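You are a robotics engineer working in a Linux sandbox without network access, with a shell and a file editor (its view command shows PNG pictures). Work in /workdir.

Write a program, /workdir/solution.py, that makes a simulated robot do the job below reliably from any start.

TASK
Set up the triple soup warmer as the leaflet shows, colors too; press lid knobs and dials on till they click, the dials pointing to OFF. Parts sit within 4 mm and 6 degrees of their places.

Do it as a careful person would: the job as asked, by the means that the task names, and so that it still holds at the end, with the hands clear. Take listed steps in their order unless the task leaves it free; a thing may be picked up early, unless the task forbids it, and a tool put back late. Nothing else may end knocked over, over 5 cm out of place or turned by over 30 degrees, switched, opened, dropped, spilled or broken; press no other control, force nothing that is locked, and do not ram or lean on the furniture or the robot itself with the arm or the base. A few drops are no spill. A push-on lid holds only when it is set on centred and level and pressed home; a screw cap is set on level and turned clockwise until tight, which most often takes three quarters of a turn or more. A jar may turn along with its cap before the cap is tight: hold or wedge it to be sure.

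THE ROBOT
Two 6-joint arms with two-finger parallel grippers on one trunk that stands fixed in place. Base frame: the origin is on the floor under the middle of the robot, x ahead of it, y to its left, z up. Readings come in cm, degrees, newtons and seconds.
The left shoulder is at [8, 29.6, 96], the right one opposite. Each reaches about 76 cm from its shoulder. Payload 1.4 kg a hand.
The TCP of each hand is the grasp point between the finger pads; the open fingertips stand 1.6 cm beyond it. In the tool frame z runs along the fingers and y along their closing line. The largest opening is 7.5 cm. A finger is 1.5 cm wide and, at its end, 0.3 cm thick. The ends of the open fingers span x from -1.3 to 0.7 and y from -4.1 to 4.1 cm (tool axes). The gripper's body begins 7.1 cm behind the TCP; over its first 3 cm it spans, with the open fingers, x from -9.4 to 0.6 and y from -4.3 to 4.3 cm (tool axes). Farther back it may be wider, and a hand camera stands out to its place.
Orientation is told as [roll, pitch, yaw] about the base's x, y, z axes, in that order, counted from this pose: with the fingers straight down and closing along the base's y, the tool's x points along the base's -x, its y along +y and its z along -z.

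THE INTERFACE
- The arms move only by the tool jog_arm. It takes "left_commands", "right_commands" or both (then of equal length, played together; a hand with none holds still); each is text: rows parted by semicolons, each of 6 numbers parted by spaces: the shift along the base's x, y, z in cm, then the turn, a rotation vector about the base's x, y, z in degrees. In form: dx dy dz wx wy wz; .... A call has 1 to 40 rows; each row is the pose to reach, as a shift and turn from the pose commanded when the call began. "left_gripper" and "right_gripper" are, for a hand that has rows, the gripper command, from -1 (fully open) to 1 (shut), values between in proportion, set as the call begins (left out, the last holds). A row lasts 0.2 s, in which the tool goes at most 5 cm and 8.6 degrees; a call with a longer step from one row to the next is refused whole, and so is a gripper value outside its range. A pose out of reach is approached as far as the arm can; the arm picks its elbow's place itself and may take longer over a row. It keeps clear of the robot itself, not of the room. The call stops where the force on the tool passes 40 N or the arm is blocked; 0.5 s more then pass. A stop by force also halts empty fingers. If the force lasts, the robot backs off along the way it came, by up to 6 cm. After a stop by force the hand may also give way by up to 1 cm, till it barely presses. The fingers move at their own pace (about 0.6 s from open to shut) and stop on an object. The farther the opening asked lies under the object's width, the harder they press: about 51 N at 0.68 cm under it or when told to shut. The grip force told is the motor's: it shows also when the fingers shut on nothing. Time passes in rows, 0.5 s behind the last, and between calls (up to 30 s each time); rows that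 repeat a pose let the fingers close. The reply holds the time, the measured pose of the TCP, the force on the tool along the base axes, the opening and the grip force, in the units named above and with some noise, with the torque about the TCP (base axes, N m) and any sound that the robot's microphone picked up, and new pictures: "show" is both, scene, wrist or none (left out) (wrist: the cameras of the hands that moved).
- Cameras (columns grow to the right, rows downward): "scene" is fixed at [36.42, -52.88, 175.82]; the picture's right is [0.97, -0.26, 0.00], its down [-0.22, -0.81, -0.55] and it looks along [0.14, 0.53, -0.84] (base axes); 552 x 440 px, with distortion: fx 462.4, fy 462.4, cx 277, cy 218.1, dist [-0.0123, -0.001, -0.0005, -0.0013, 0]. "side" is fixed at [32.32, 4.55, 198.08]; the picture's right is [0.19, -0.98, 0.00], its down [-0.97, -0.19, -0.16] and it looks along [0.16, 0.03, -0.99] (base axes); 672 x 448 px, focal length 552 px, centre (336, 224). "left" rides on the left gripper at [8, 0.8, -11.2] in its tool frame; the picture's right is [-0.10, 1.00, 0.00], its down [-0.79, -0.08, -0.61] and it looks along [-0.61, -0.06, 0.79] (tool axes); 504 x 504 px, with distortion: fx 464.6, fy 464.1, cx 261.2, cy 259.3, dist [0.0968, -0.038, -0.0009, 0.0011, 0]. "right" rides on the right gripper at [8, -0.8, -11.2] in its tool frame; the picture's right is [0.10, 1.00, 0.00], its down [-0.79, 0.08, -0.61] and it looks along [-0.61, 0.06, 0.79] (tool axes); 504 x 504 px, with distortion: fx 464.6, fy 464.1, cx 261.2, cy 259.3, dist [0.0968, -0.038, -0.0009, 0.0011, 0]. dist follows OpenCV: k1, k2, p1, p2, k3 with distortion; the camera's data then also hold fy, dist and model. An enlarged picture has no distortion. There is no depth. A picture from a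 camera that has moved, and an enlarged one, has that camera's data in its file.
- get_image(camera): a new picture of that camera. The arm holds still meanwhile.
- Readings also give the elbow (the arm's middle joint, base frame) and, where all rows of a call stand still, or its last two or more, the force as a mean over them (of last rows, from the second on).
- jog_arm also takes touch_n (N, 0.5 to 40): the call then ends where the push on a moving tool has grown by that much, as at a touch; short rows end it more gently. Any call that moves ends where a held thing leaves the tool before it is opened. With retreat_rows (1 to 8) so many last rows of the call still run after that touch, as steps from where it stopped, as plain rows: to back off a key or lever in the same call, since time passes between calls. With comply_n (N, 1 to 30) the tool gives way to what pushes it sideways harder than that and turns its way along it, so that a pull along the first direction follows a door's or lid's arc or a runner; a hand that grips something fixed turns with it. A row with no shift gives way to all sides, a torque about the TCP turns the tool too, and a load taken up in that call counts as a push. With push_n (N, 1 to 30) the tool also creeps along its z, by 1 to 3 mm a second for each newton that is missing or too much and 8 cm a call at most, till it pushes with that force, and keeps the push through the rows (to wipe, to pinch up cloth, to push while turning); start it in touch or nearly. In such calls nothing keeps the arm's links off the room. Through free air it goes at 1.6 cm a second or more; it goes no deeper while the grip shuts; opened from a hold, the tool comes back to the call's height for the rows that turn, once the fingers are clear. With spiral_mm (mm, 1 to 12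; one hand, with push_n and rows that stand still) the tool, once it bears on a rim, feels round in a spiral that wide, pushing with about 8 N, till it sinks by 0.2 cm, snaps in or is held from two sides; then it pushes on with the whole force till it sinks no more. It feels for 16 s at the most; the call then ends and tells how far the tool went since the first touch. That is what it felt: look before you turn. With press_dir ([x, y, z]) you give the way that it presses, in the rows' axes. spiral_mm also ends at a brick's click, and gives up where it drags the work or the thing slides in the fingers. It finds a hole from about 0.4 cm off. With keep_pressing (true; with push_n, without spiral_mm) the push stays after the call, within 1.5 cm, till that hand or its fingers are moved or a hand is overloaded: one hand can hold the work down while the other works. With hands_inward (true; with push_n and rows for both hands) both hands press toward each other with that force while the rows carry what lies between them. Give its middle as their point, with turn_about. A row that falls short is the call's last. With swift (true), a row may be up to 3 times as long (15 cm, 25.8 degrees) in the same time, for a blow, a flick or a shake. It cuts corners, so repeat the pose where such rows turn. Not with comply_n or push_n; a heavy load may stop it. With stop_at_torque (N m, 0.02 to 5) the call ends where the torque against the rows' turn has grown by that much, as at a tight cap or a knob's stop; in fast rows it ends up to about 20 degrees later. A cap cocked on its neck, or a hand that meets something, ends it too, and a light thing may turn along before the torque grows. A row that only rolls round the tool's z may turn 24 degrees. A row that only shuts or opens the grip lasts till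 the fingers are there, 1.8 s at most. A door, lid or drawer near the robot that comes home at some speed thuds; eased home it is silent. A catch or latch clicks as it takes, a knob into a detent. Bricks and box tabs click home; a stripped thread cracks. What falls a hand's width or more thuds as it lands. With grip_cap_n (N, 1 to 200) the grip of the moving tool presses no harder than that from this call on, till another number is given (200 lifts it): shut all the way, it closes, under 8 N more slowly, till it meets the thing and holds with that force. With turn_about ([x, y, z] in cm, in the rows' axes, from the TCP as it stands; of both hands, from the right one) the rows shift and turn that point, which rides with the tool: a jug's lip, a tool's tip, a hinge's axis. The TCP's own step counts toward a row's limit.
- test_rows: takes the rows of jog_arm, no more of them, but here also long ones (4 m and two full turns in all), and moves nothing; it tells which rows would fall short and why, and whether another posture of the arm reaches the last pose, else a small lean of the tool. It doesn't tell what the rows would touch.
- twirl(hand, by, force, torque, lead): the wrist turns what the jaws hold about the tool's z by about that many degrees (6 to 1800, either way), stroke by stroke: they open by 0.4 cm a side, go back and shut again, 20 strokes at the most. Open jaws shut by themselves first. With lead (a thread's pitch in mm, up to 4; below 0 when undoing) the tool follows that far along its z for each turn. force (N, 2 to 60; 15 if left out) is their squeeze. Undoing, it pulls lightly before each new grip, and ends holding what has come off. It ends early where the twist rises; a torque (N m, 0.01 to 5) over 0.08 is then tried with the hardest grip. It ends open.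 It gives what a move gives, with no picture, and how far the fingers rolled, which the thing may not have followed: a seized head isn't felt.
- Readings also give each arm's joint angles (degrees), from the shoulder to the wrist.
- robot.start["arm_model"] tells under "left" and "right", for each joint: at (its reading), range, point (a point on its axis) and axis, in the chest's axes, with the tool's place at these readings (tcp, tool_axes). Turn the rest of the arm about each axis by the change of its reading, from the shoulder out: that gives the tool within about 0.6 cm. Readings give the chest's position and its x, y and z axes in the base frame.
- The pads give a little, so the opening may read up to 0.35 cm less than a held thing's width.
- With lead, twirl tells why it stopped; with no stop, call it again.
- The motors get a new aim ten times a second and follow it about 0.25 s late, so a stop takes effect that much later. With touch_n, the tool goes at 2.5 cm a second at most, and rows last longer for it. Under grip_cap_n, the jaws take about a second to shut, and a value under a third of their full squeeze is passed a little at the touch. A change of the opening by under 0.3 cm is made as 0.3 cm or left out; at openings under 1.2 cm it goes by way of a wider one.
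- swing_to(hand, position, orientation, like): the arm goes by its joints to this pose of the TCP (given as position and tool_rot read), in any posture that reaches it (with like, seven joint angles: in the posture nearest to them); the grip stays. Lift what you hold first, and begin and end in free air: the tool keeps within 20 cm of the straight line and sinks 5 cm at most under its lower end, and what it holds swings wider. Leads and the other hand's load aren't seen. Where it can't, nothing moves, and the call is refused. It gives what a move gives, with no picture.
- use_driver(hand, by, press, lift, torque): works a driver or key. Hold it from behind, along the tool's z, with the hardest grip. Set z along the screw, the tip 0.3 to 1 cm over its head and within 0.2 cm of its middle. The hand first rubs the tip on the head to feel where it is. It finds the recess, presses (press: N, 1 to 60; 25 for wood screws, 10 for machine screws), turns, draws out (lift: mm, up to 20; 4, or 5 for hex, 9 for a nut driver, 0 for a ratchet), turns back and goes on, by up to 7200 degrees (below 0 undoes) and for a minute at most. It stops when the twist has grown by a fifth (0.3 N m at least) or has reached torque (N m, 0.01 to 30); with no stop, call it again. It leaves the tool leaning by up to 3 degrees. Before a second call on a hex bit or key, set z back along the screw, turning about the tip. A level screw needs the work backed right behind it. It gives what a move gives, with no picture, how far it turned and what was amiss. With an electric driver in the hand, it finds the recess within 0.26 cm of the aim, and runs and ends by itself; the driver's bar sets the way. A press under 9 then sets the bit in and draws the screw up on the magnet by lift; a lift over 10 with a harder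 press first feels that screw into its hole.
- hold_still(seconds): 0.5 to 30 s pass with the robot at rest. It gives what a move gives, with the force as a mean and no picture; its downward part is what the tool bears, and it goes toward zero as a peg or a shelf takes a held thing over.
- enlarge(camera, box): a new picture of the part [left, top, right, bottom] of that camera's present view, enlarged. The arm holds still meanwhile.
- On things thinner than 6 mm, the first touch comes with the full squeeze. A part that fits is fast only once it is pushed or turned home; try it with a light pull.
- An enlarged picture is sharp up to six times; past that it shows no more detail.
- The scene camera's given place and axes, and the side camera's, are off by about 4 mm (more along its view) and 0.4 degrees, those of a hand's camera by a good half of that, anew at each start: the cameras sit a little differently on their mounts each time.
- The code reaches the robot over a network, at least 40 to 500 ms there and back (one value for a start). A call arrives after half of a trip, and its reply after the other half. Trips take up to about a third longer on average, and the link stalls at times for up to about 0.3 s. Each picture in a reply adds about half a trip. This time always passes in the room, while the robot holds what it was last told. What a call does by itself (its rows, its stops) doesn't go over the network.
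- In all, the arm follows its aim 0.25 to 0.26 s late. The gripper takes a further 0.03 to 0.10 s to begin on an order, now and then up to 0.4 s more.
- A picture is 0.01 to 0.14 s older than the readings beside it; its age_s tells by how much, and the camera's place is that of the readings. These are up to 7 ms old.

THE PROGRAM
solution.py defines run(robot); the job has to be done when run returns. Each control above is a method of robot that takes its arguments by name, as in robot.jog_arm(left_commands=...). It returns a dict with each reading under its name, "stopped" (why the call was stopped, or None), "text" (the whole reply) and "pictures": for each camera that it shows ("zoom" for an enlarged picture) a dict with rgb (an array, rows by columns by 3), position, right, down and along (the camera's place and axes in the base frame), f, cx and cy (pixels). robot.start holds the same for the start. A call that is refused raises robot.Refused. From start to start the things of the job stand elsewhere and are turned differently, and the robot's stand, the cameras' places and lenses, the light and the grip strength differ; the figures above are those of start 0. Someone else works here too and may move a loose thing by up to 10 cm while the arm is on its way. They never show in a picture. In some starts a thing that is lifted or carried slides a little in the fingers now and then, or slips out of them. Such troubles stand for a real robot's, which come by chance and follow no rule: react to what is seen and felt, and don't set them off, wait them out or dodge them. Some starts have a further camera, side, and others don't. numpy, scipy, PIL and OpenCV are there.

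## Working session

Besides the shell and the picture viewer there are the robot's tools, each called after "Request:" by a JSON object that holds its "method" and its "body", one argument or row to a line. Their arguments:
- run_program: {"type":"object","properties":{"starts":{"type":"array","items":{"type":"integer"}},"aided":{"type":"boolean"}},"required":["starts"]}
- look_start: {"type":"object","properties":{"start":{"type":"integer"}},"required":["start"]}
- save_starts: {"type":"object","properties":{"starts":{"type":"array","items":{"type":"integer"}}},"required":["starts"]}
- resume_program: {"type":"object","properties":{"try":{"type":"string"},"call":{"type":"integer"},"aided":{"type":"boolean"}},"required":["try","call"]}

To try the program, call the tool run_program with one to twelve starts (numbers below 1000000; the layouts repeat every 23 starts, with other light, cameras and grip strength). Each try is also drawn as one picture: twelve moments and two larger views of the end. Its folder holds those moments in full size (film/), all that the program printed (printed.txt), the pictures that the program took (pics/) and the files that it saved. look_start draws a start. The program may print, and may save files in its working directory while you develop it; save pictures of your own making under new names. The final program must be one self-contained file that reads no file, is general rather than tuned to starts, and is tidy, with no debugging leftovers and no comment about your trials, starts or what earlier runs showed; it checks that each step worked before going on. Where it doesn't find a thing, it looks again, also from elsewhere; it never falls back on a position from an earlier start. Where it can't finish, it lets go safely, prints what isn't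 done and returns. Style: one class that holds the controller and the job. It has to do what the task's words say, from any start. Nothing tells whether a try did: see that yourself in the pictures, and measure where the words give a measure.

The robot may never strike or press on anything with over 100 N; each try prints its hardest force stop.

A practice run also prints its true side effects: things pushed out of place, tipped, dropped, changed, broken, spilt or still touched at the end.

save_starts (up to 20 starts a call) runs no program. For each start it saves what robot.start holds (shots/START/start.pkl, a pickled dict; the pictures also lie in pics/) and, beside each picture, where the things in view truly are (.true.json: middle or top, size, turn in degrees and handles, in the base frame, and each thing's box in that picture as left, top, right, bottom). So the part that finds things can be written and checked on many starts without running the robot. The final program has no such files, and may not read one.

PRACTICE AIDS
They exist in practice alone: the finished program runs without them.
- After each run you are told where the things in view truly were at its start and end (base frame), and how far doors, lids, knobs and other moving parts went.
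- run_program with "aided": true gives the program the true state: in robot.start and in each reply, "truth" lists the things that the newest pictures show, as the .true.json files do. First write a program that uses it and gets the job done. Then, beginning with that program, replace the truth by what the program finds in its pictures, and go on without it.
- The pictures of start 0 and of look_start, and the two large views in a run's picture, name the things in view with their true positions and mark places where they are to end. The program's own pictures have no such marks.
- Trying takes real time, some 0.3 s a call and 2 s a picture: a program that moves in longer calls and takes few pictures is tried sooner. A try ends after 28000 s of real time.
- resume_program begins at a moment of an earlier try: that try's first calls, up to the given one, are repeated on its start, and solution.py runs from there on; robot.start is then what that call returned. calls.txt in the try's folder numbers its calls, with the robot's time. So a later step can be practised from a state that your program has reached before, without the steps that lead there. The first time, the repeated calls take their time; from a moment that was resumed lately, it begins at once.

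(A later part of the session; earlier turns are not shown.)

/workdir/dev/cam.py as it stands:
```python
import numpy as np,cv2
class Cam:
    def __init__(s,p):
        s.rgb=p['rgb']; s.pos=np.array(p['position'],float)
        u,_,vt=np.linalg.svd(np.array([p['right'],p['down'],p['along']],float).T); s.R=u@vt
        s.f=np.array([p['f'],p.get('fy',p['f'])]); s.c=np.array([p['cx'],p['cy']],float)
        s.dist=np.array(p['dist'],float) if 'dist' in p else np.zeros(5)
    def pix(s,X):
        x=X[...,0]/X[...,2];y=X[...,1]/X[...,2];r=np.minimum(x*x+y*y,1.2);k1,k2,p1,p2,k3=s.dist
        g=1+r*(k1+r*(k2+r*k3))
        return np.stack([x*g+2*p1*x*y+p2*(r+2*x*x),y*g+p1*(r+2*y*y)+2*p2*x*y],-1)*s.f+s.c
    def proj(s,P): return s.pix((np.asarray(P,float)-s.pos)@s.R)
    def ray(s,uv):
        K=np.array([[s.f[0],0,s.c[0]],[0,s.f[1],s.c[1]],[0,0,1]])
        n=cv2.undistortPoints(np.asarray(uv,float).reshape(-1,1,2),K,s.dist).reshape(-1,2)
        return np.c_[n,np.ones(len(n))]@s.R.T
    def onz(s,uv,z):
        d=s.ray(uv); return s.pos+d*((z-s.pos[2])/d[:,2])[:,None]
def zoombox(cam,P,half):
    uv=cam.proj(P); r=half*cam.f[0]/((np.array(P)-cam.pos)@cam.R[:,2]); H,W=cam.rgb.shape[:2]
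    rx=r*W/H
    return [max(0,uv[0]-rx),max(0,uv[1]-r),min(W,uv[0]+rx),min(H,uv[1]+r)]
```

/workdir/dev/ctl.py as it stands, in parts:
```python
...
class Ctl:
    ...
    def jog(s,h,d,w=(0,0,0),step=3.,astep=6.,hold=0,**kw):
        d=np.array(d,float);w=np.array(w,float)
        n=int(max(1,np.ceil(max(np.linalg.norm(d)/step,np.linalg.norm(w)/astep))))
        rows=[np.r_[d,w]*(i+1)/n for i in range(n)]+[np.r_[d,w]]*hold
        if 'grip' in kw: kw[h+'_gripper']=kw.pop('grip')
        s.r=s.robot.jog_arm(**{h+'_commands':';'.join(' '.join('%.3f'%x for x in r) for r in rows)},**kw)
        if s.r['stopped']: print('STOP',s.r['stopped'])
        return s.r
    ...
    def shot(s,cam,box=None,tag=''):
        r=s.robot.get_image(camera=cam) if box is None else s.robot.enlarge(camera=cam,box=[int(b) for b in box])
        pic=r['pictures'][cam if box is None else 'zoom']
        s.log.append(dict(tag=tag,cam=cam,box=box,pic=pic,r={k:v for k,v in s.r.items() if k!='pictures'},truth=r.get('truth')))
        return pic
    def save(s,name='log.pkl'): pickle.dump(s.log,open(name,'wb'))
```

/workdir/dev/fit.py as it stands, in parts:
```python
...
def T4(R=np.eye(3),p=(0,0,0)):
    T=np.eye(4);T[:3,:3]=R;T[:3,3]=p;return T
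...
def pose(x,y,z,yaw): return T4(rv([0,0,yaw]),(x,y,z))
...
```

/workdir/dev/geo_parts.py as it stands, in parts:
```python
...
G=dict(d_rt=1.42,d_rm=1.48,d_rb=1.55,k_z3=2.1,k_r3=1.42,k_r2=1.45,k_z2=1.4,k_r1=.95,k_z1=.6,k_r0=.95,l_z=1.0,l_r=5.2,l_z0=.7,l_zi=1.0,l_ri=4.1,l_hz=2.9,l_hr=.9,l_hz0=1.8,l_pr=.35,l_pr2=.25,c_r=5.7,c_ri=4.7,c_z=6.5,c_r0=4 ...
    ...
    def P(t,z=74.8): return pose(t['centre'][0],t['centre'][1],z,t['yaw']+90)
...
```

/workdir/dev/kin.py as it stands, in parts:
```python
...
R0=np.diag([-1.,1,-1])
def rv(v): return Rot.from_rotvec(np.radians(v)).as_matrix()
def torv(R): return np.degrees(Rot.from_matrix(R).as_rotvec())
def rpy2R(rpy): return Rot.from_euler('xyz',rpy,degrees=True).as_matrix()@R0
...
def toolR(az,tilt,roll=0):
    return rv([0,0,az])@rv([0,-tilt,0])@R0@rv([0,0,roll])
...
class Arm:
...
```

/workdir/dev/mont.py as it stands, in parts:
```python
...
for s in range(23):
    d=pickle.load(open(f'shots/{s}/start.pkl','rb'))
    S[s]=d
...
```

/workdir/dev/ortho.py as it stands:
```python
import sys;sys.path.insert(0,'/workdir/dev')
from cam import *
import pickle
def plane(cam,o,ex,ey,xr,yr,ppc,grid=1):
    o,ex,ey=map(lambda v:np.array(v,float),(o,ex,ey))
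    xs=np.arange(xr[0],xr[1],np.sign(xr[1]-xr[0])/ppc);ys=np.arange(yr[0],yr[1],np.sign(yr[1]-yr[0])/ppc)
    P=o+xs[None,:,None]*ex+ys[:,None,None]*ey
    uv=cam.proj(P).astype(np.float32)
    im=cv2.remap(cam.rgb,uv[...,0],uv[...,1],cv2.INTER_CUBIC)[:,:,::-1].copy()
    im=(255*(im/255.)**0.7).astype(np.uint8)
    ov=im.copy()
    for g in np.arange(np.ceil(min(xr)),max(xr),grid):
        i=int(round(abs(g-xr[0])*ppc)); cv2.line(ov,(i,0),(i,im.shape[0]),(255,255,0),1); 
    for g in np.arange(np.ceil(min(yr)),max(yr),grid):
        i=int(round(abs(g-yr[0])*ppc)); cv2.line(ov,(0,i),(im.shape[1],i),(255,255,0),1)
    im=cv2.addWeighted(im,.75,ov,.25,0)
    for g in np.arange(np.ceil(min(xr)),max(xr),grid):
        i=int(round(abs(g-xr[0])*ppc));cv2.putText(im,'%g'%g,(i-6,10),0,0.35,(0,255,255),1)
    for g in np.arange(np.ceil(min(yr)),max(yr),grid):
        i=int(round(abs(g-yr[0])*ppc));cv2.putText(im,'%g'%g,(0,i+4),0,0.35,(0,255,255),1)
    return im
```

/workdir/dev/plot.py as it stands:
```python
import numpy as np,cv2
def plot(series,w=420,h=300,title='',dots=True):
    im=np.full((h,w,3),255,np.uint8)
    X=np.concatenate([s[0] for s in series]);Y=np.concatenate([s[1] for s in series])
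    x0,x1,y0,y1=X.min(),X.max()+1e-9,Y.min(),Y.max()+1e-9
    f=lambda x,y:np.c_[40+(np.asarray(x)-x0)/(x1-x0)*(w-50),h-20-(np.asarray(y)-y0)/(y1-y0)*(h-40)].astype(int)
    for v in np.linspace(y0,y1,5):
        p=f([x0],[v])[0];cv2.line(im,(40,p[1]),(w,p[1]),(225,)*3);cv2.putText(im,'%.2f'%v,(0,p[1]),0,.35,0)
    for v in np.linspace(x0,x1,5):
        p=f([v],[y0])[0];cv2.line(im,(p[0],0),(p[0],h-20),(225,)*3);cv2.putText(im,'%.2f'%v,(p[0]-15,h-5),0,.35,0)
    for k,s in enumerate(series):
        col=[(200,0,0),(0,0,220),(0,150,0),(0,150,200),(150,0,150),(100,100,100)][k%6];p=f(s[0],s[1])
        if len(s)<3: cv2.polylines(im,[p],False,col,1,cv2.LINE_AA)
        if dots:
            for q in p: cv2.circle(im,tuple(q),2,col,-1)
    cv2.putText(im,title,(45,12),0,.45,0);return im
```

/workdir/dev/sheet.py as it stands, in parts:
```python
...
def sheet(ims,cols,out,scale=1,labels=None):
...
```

View /workdir/v/s.png

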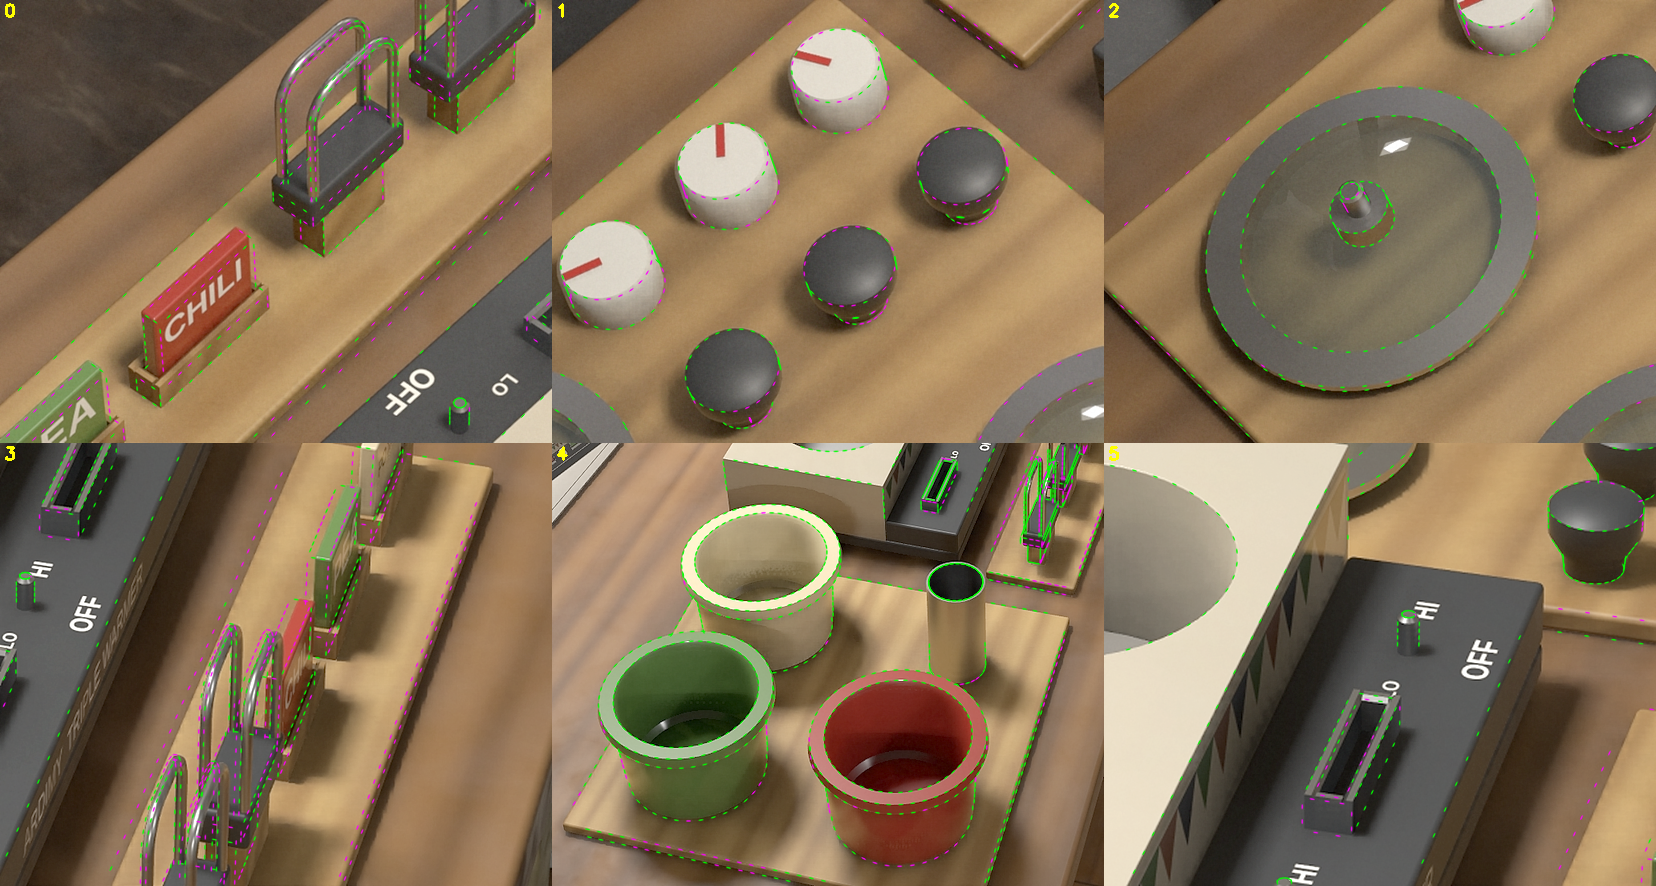

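```bash
cd /workdir
cat > dev/arm2.py <<'E'
import numpy as np
from kin import *
from fit import T4,inv
class Arm2:
    def __init__(s,start,h):
        A=Arm(start,h);p,R,P,ax=A.fk(np.array([0,0,90,90,90,0.]),True)
        s.sg=1 if h=='left' else -1;s.o=P[0][:2];s.sh=np.array([P[1][0]-P[0][0],P[1][2]])
        u=(P[2]-P[1])[[0,2]];f=(P[3]-P[2])[[0,2]];s.L1=np.hypot(*u);s.L2=np.hypot(*f);s.b=90-np.degrees(np.arctan2(*f))
        W=np.array([P[5][0],P[5][1],P[4][2]]);s.L3=P[3][2]-W[2];s.W=R0.T@(W-p);s.rng=A.rng
        s.dbg=(R.round(3),P.round(2),ax.round(3),p.round(2))
    def fk(s,q):
        yaw=rv([0,0,-s.sg*q[0]]);a=np.radians([q[1],q[1]+q[2]-s.b,q[1]+q[2]+q[3]])
        rz=s.sh+np.array([s.L1,s.L2,s.L3])@np.c_[np.sin(a),np.cos(a)]
        R=yaw@Rot.from_euler('YXZ',[q[1]+q[2]+q[3]-180,s.sg*(q[4]-90),s.sg*q[5]],degrees=True).as_matrix()@R0
        return T4(R,np.r_[s.o,0]+yaw@[rz[0],0,rz[1]]-R@s.W)
    def ik(s,T):
        W=T[:3,3]+T[:3,:3]@s.W;d=W[:2]-s.o;yaw=np.degrees(np.arctan2(d[1],d[0]))
        th,al,be=Rot.from_matrix(rv([0,0,-yaw])@T[:3,:3]@R0).as_euler('YXZ',degrees=True);t=np.radians(th+180)
        v=np.array([np.hypot(*d),W[2]])-s.sh-s.L3*np.array([np.sin(t),np.cos(t)]);D=np.hypot(*v)
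        e=np.arccos(np.clip((D*D-s.L1**2-s.L2**2)/(2*s.L1*s.L2),-1,1));sh=np.degrees(np.arctan2(*v)-np.arctan2(s.L2*np.sin(e),s.L1+s.L2*np.cos(e)));e=np.degrees(e)+s.b
        return np.array([-s.sg*yaw,sh,e,th+180-sh-e,90+s.sg*al,s.sg*be])
    def ok(s,T,m=4):
        q=s.ik(T);return q[2]>s.b+12 and (q>s.rng[:,0]+m).all() and (q<s.rng[:,1]-m).all()
if __name__=='__main__':
    import pickle
    np.set_printoptions(precision=2,suppress=True,linewidth=200)
    for st in(0,3):
      d=pickle.load(open(f'shots/{st}/start.pkl','rb'))
      for h in('left','right'):
        A=Arm2(d,h);print({k:v for k,v in vars(A).items() if k not in('dbg','rng')})
        T=T4(rpy2R(d[h+'_tool_rot']),d[h+'_position']);q=A.ik(T);print(q,d['arm_model'][h]['at'],np.abs(A.fk(q)-T).max())
    d=pickle.load(open(f'shots/0/start.pkl','rb'))
    for l in pickle.load(open('runs/004_start0/log.pkl','rb'))[::3]:
        h=l['cam'];r=l['r'];A=Arm2(d,h);print(A.ik(T4(rpy2R(r[h+'_tool_rot']),r[h+'_position']))-np.array(r[h+'_joint angles'])[J])
E
python3 dev/arm2.py
cat > solution.py <<'E'
import sys,os,time
sys.path.insert(0,'/workdir/dev')
from ctl import *
from arm2 import *
from cam import *
def run(robot):
    np.set_printoptions(precision=2,suppress=True,linewidth=200)
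    c=Ctl(robot);rng=np.random.default_rng(int(robot.start['pictures']['scene']['f']*10))
    A={h:Arm2(robot.start,h) for h in('left','right')}
    T=lambda h:T4(c.pose(h)[1],c.pose(h)[0])
    C={h:T(h) for h in A};rec=[]
    def go(h,G,**kw):
        q0=A[h].ik(C[h]);q1=A[h].ik(G)
        for n in range(1,40):
            Ts=[A[h].fk(q0+(q1-q0)*i/n) for i in range(n+1)]
            if all(np.linalg.norm(a[:3,3]-b[:3,3])<4.5 and np.linalg.norm(torv(a[:3,:3]@b[:3,:3].T))<8 for a,b in zip(Ts,Ts[1:])): break
        rows=[np.r_[t[:3,3]-C[h][:3,3],torv(t[:3,:3]@C[h][:3,:3].T)] for t in Ts[1:]+[Ts[-1]]]
        qa=c.q(h)
        c.r=robot.jog_arm(**{h+'_commands':';'.join(' '.join('%.4f'%x for x in r) for r in rows)},**kw)
        if c.r['stopped']: print('STOP',c.r['stopped'])
        C[h]=Ts[-1];rec.append(dict(h=h,qc=q1,qa=qa,q=c.q(h),T=T(h),F=c.r[h+'_wrist_force'],M=c.r[h+'_torque']))
    go('left',T4(toolR(20,20),(30,45,100)))
    for cn in('scene','side'):
        cam=Cam(c.shot(cn))
        for P,hh in[((60,18,78),22),((56,-20,76),17),((58,58,78),18)]: c.shot(cn,zoombox(cam,P,hh))
    for h in A:
        o=A[h].o;k=0
        while k<18:
            p=np.array([rng.uniform(38,62),rng.uniform(-12,52) if h=='left' else rng.uniform(-25,12),rng.uniform(89,95)])
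            az=np.degrees(np.arctan2(p[1]-o[1],p[0]-o[0]))+rng.uniform(-35,35);G=T4(toolR(az,rng.uniform(5,45)),p)
            e=p+G[:3,:3]@[8,0,-11.2];v=G[:3,:3]@[-.3,0,.95];v=G[:3,:3]@[-.5,0,.86];hit=e+v*(78-e[2])/min(v[2],-.01)
            if not A[h].ok(G) or hit[0]>72 or hit[1]>(62 if h=='left' else 35) or hit[1]<-25: continue
            go(h,G);c.shot(h,tag='err');k+=1
        go(h,T4(toolR(0,25),(58,25,94)) if h=='left' else T4(toolR(30,35),(57,0,92)))
        for g in(-1,-.5,0,.5,1,-1):
            go(h,C[h],**{h+'_gripper':g});c.jog(h,(0,0,0),hold=3);c.shot(h,tag='fing')
        go(h,T4(toolR(20*A[h].sg,20),(30,45*A[h].sg,100)))
    for az,t in[(0,10),(90,0),(0,80)]:
        go('left',T4(toolR(az,t),(45,22,102) if t<50 else (58,25,102)))
        for cn in('scene','side'):
            cam=Cam(robot.start['pictures'][cn]);G=T('left')
            c.shot(cn,zoombox(cam,G[:3,3]+G[:3,:3]@[-1,0,-7],13),tag='hand')
    c.save();pickle.dump(rec,open('rec.pkl','wb'))
E
```

```text
{'sg': 1, 'o': array([ 6., 30.]), 'sh': array([ 2.  , 96.02]), 'L1': np.float64(26.398956391809946), 'L2': np.float64(25.228350945564518), 'b': np.float64(13.7593620304269), 'L3': np.float64(7.394943229790428), 'W': array([ -4.4 ,   0.01, -16.63])}
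[11.73  7.76 87.54 84.38 90.47 11.53] [11.74, 7.72, 0.0, 87.56, 84.36, 90.44, 11.53] 1.7763568394002505e-14
{'sg': -1, 'o': array([  6., -30.]), 'sh': array([ 2.  , 96.02]), 'L1': np.float64(26.39857759915722), 'L2': np.float64(25.226917907324477), 'b': np.float64(13.764551176384998), 'L3': np.float64(7.406491465005885), 'W': array([ -4.4 ,   0.01, -16.62])}
[-25.93   5.88  92.3   82.34  91.24 -25.63] [-25.92, 5.88, 0.0, 92.22, 82.39, 91.23, -25.66] 1.4210854715202004e-14
{'sg': 1, 'o': array([ 6.01, 30.01]), 'sh': array([ 2.  , 96.03]), 'L1': np.float64(26.404616983398334), 'L2': np.float64(25.224947757576267), 'b': np.float64(13.749144231745078), 'L3': np.float64(7.3960019175723914), 'W': array([ -4.4 ,   0.  , -16.63])}
[-40.86   4.86  99.06  76.47  90.33 -40.76] [-40.86, 4.86, 0.0, 98.98, 76.51, 90.34, -40.77] 7.105427357601002e-15
{'sg': -1, 'o': array([  6.01, -29.99]), 'sh': array([ 1.99, 96.03]), 'L1': np.float64(26.39689745498866), 'L2': np.float64(25.22180167539244), 'b': np.float64(13.763699424772625), 'L3': np.float64(7.3928528097109165), 'W': array([ -4.4 ,  -0.01, -16.63])}
[-25.62   5.6   98.35  76.3   91.11 -25.43] [-25.62, 5.6, 0.0, 98.3, 76.35, 91.1, -25.41] 1.4210854715202004e-14
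[ 0.   -0.01  0.03 -0.07  0.    0.  ]
[ 0.02 -0.72  1.46 -0.84 -0.04 -0.  ]
[ 0.02 -0.04  0.03 -0.02 -0.01  0.01]
[ 0.03  0.1  -0.03 -0.01  0.09  0.08]
[-0.03  0.06 -0.01 -0.08  0.09 -0.03]
[ 0.01  0.08 -0.05  0.04  0.09  0.05]
[ 0.07 -0.52  1.09 -0.58  0.1   0.11]
```

Request:
{"method": "run_program", "body": {
  "starts": [1,14]
}}

```text
start 1: the program ran to its end; ended at 149 s after 130 calls; force stops 0; side effects: none; picture: runs/007_start1/film.png
truly, at the start (base frame, cm): warmer base middle [64.3, 18.0, 77.6], turned -90.0 degrees; small cream crock middle [64.7, 48.3, 78.4], turned -90.0 degrees; small crock lid middle [63.7, -13.2, 76.8], turned -90.0 degrees; lid rest middle [44.3, 35.9, 78.9], turned -87.0 degrees; potato soup marker middle [46.1, 0.9, 76.7], turned -87.0 degrees; small red crock middle [50.3, 61.9, 78.4], turned -90.0 degrees; small crock lid middle [49.3, -26.8, 76.8], turned -90.0 degrees; lid rest middle [44.7, 28.9, 78.9], turned -87.0 degrees; chili soup marker middle [45.4, 14.9, 76.7], turned -87.0 degrees; small green crock middle [64.7, 61.9, 78.4], turned -90.0 degrees; small crock lid middle [63.7, -26.8, 76.8], turned -90.0 degrees; lid rest middle [45.0, 21.9, 78.9], turned -87.0 degrees; pea soup marker middle [45.7, 7.9, 76.7], turned -87.0 degrees; steel spoon cup middle [50.3, 48.3, 78.8], turned -90.0 degrees; black lid knob middle [52.0, -9.0, 76.0], turned -90.0 degrees; white heat dial middle [46.0, -9.0, 75.7], turned -65.0 degrees
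truly, at the end (base frame, cm): warmer base middle [64.3, 18.0, 77.6], turned -90.0 degrees; small cream crock middle [64.7, 48.3, 78.4], turned -90.0 degrees; small crock lid middle [63.7, -13.2, 76.8], turned -90.0 degrees; lid rest middle [44.3, 35.9, 78.9], turned -87.0 degrees; potato soup marker middle [46.1, 0.9, 76.7], turned -87.0 degrees; small red crock middle [50.3, 61.9, 78.4], turned -90.0 degrees; small crock lid middle [49.3, -26.8, 76.8], turned -90.0 degrees; lid rest middle [44.7, 28.9, 78.9], turned -87.0 degrees; chili soup marker middle [45.4, 14.9, 76.7], turned -87.0 degrees; small green crock middle [64.7, 61.9, 78.4], turned -90.0 degrees; small crock lid middle [63.7, -26.8, 76.8], turned -90.0 degrees; lid rest middle [45.0, 21.9, 78.9], turned -87.0 degrees; pea soup marker middle [45.7, 7.9, 76.7], turned -87.0 degrees; steel spoon cup middle [50.3, 48.3, 78.8], turned -90.0 degrees; black lid knob middle [52.0, -9.0, 76.0], turned -90.0 degrees; white heat dial middle [46.0, -9.0, 75.7], turned -65.0 degrees

start 14: the program ran to its end; ended at 147 s after 130 calls; force stops 0; side effects: none; picture: runs/007_start14/film.png
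truly, at the start (base frame, cm): warmer base middle [64.3, 18.0, 77.6], turned -90.0 degrees; small cream crock middle [65.4, 50.6, 78.4], turned -91.0 degrees; small crock lid middle [63.7, -13.2, 76.8], turned -90.0 degrees; lid rest middle [44.7, 34.2, 78.9], turned -88.0 degrees; potato soup marker middle [45.9, -0.8, 76.7], turned -88.0 degrees; small red crock middle [51.3, 64.5, 78.4], turned -91.0 degrees; small crock lid middle [49.3, -26.8, 76.8], turned -90.0 degrees; lid rest middle [45.0, 27.2, 78.9], turned -88.0 degrees; chili soup marker middle [45.4, 13.2, 76.7], turned -88.0 degrees; small green crock middle [65.7, 64.2, 78.4], turned -91.0 degrees; small crock lid middle [63.7, -26.8, 76.8], turned -90.0 degrees; lid rest middle [45.2, 20.2, 78.9], turned -88.0 degrees; pea soup marker middle [45.7, 6.2, 76.7], turned -88.0 degrees; steel spoon cup middle [51.0, 50.9, 78.8], turned -91.0 degrees; black lid knob middle [52.0, -9.0, 76.0], turned -90.0 degrees; white heat dial middle [46.0, -9.0, 75.7], turned -65.0 degrees
truly, at the end (base frame, cm): warmer base middle [64.3, 18.0, 77.6], turned -90.0 degrees; small cream crock middle [65.4, 50.6, 78.4], turned -91.0 degrees; small crock lid middle [63.7, -13.2, 76.8], turned -90.0 degrees; lid rest middle [44.7, 34.2, 78.9], turned -88.0 degrees; potato soup marker middle [45.9, -0.8, 76.7], turned -88.0 degrees; small red crock middle [51.3, 64.5, 78.4], turned -91.0 degrees; small crock lid middle [49.3, -26.8, 76.8], turned -90.0 degrees; lid rest middle [45.0, 27.2, 78.9], turned -88.0 degrees; chili soup marker middle [45.4, 13.2, 76.7], turned -88.0 degrees; small green crock middle [65.7, 64.2, 78.4], turned -91.0 degrees; small crock lid middle [63.7, -26.8, 76.8], turned -90.0 degrees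; lid rest middle [45.2, 20.2, 78.9], turned -88.0 degrees; pea soup marker middle [45.7, 6.2, 76.7], turned -88.0 degrees; steel spoon cup middle [51.0, 50.9, 78.8], turned -91.0 degrees; black lid knob middle [52.0, -9.0, 76.0], turned -90.0 degrees; white heat dial middle [46.0, -9.0, 75.7], turned -65.0 degrees
```

```bash
cd /workdir; python3 - <<'E'
import sys;sys.path.insert(0,'dev')
from plot import *;from sheet import sheet;import pickle
from arm2 import *
np.set_printoptions(precision=2,suppress=True,linewidth=200)
ims=[];S={}
for st in(1,14):
    rec=pickle.load(open(f'runs/007_start{st}/rec.pkl','rb'));d=pickle.load(open(f'shots/{st}/start.pkl','rb'))
    for h in('left','right'):
        A=Arm(d,h);rows=[]
        for r in rec:
            if r['h']!=h or np.abs(r['q']-r['qa']).max()<1: continue
            p,R,P,ax=A.fk(r['q'],True);Jm=np.vstack([np.cross(ax,p-P).T/100,ax.T])
            rows.append(np.r_[r['qc']-r['q'],r['q']-r['qa'],Jm.T@np.r_[r['F'],r['M']],r['q'],p])
        S[st,h]=a=np.array(rows)
        out=''
        for j in range(6):
            m=np.abs(a[:,6+j])>1.5;X=np.c_[np.ones(m.sum()),np.sign(a[m,6+j])];c=np.linalg.lstsq(X,a[m,j],rcond=None)[0]
            k=np.polyfit(a[:,j],a[:,12+j],1)
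            out+=f' | j{j} sag {c[0]:.2f} d {c[1]:.2f} sd {(a[m,j]-X@c).std():.2f} K {k[0]*57.3:.0f}'
        print(st,h,out)
for j in range(4):
    ims.append(plot([(a[:,j],a[:,12+j],0) for a in S.values()],title=f'tau vs lead j{j}'))
for j in range(4):
    ims.append(plot([(np.clip(a[:,6+j],-10,10),a[:,j],0) for a in S.values()],title=f'lead vs dq j{j}'))
sheet(ims,4,'v/s.png',labels=['']*12)
L=pickle.load(open('runs/007_start1/log.pkl','rb'))
H=[l['pic']['rgb'][:,:,::-1] for l in L if l['tag']=='hand'];F=[l['pic']['rgb'][:,:,::-1] for l in L if l['tag']=='fing']
gm=lambda i:(255*(i/255.)**.55).astype(np.uint8)
sheet([gm(i) for i in [H[0],H[2],H[4],F[0],F[2],F[4]]],3,'v/s1.png')
print([l['r'][l['cam']+'_finger_gap'] for l in L if l['tag']=='fing'])
E
```

```text
1 left  | j0 sag -0.26 d 0.03 sd 0.84 K 2 | j1 sag 0.02 d 0.80 sd 0.36 K 20 | j2 sag -0.23 d 0.46 sd 0.90 K -22 | j3 sag 0.35 d 0.71 sd 1.15 K 4 | j4 sag 0.10 d 0.49 sd 0.26 K -3 | j5 sag 3.02 d 0.38 sd 9.95 K 0
1 right  | j0 sag -0.13 d 0.34 sd 0.60 K -61 | j1 sag -0.02 d 0.78 sd 0.32 K 14 | j2 sag -0.10 d 0.60 sd 0.42 K -54 | j3 sag 0.12 d 0.72 sd 0.46 K 28 | j4 sag 0.22 d 0.39 sd 1.19 K -10 | j5 sag 0.21 d 0.37 sd 0.80 K -8
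14 left  | j0 sag -0.33 d 0.04 sd 0.94 K -3 | j1 sag -0.00 d 0.89 sd 0.27 K 18 | j2 sag -0.18 d 0.49 sd 0.92 K -20 | j3 sag 0.34 d 0.55 sd 1.16 K 3 | j4 sag 0.03 d 0.65 sd 0.30 K -1 | j5 sag 3.46 d 0.48 sd 11.21 K 0
14 right  | j0 sag -0.21 d 0.36 sd 0.75 K -61 | j1 sag 0.01 d 0.97 sd 0.27 K 21 | j2 sag -0.20 d 0.53 sd 0.37 K -57 | j3 sag 0.25 d 0.71 sd 0.38 K 17 | j4 sag 0.34 d 0.20 sd 1.54 K -10 | j5 sag 0.26 d 0.20 sd 0.90 K -9
[7.51, 5.59, 3.81, 1.89, 0.0, 7.51, 7.51, 5.59, 3.81, 1.89, 0.0, 7.48]
```

View /workdir/v/s.png

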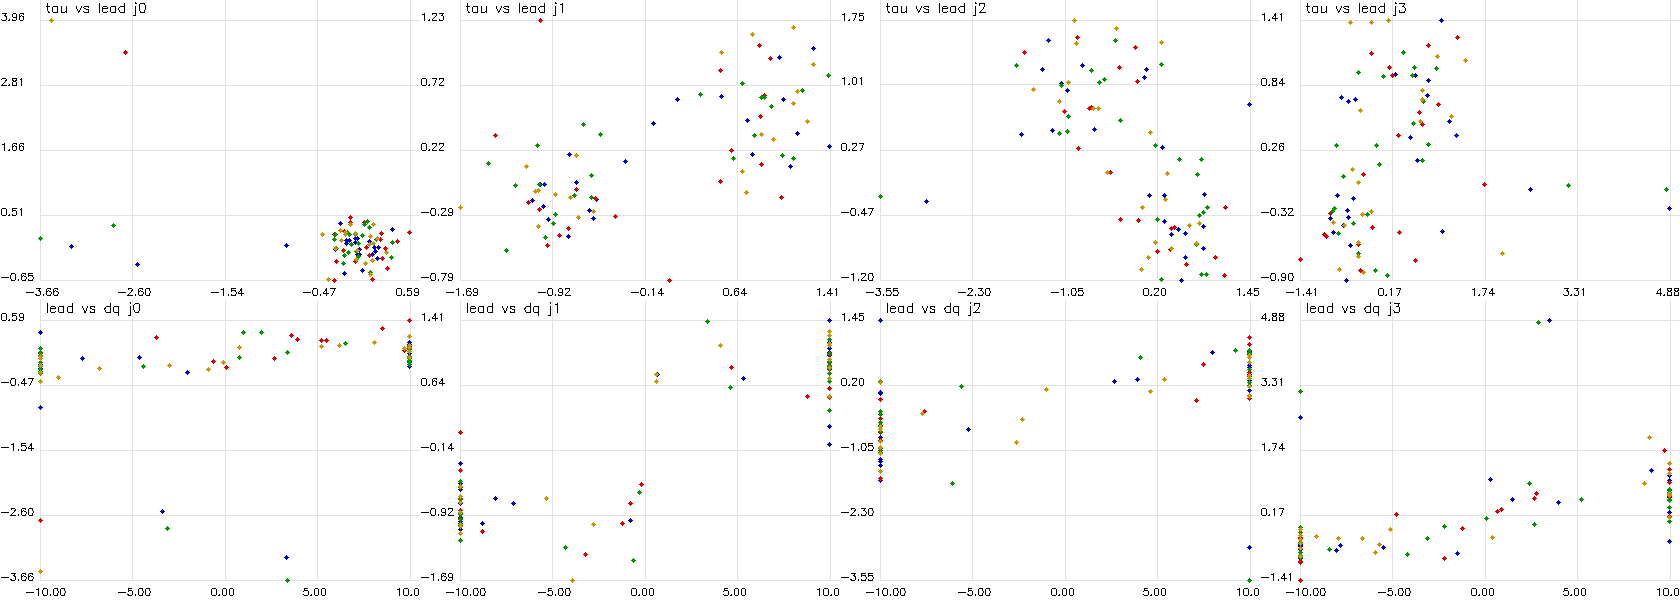

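View /workdir/v/s1.png

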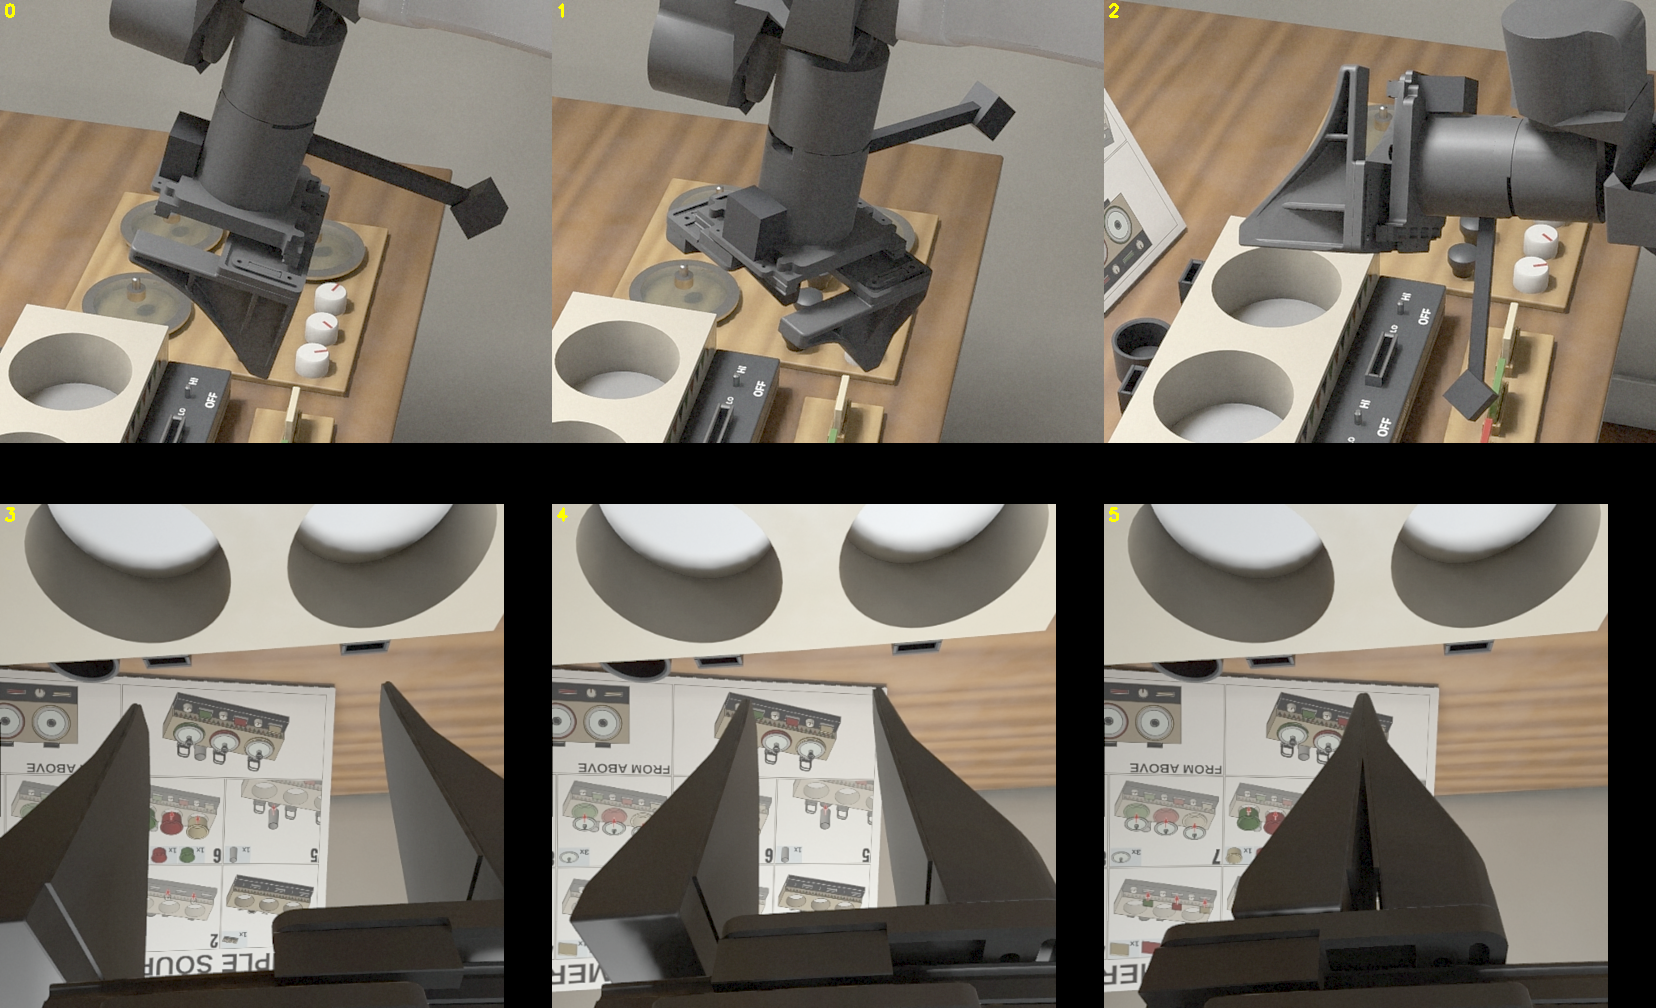

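```bash
cd /workdir; python3 - <<'E'
import sys;sys.path.insert(0,'dev')
from ortho import *;from arm2 import *;from sheet import sheet
np.set_printoptions(precision=2,suppress=True,linewidth=200)
for r in pickle.load(open(f'runs/007_start1/rec.pkl','rb')):
    if np.abs(r['qc']-r['q']).max()>2: print(r['h'],r['qa'],r['qc'],r['qc']-r['q'])
acc=[[],[],[]];M=[]
for s in range(23):
    d=pickle.load(open(f'shots/{s}/start.pkl','rb'))
    for h,sg in(('left',1),('right',-1)):
        c=Cam(d['pictures'][h]);c.c-=.5;R=rpy2R(d[h+'_tool_rot']);p=np.array(d[h+'_position'])
        M.append(np.r_[(c.pos-p)@R*[1,sg,1],torv(R.T@c.R)*[1,sg,sg],c.f,c.c,c.dist[:2],d[h+'_finger_gap']])
        c.rgb=(np.clip(c.rgb.mean(2,keepdims=True)/110,0,1)*255).astype(np.uint8).repeat(3,2)
        X,Y,Z=R.T;Y=Y*sg
        acc[0].append(plane(c,p+3.75*Y,X,Z,(2,-7),(3,-7),50));acc[1].append(plane(c,p-3.75*Y,X,Z,(2,-7),(3,-7),50));acc[2].append(plane(c,p+.6*X,Y,Z,(-8,8),(3,-7),50))
M=np.array(M);print(M.mean(0),M.std(0),M.min(0),M.max(0),sep='\n')
cv2.imwrite('v/s.png',np.hstack([np.mean(a,0) for a in acc]).astype(np.uint8))
E
```

```text
right [30.3 57.3 38.7 49.5 90.7  0.7] [-32.68  -6.23 105.75  60.93  85.69 -11.94] [-2.68  0.07 -0.05  1.73  4.49  3.06]
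left [11.2 31.1 54.1 84.  91.5 10.8] [ 5.25 29.32 58.3  92.38 90.   95.25] [-2.55 -0.98  0.3   4.88 -1.1  35.65]
left [ 7.8 30.3 58.  87.5 91.1 59.6] [  7.8   10.8  119.87 -30.58  97.68   1.36] [-3.3  -0.3  -2.93  2.52  1.58 36.36]
[  7.95   0.78 -11.22 -29.5   -1.83   5.34 464.6  464.1  260.7  258.8    0.1   -0.04   7.5 ]
[ 0.06  0.06  0.02  1.07 29.56 86.43  0.    0.    0.    0.    0.    0.    0.01]
[  7.83   0.66 -11.24 -30.69 -31.57 -81.2  464.6  464.1  260.7  258.8    0.1   -0.04   7.49]
[  8.06   0.89 -11.14 -28.29  27.87  91.89 464.6  464.1  260.7  258.8    0.1   -0.04   7.51]
```

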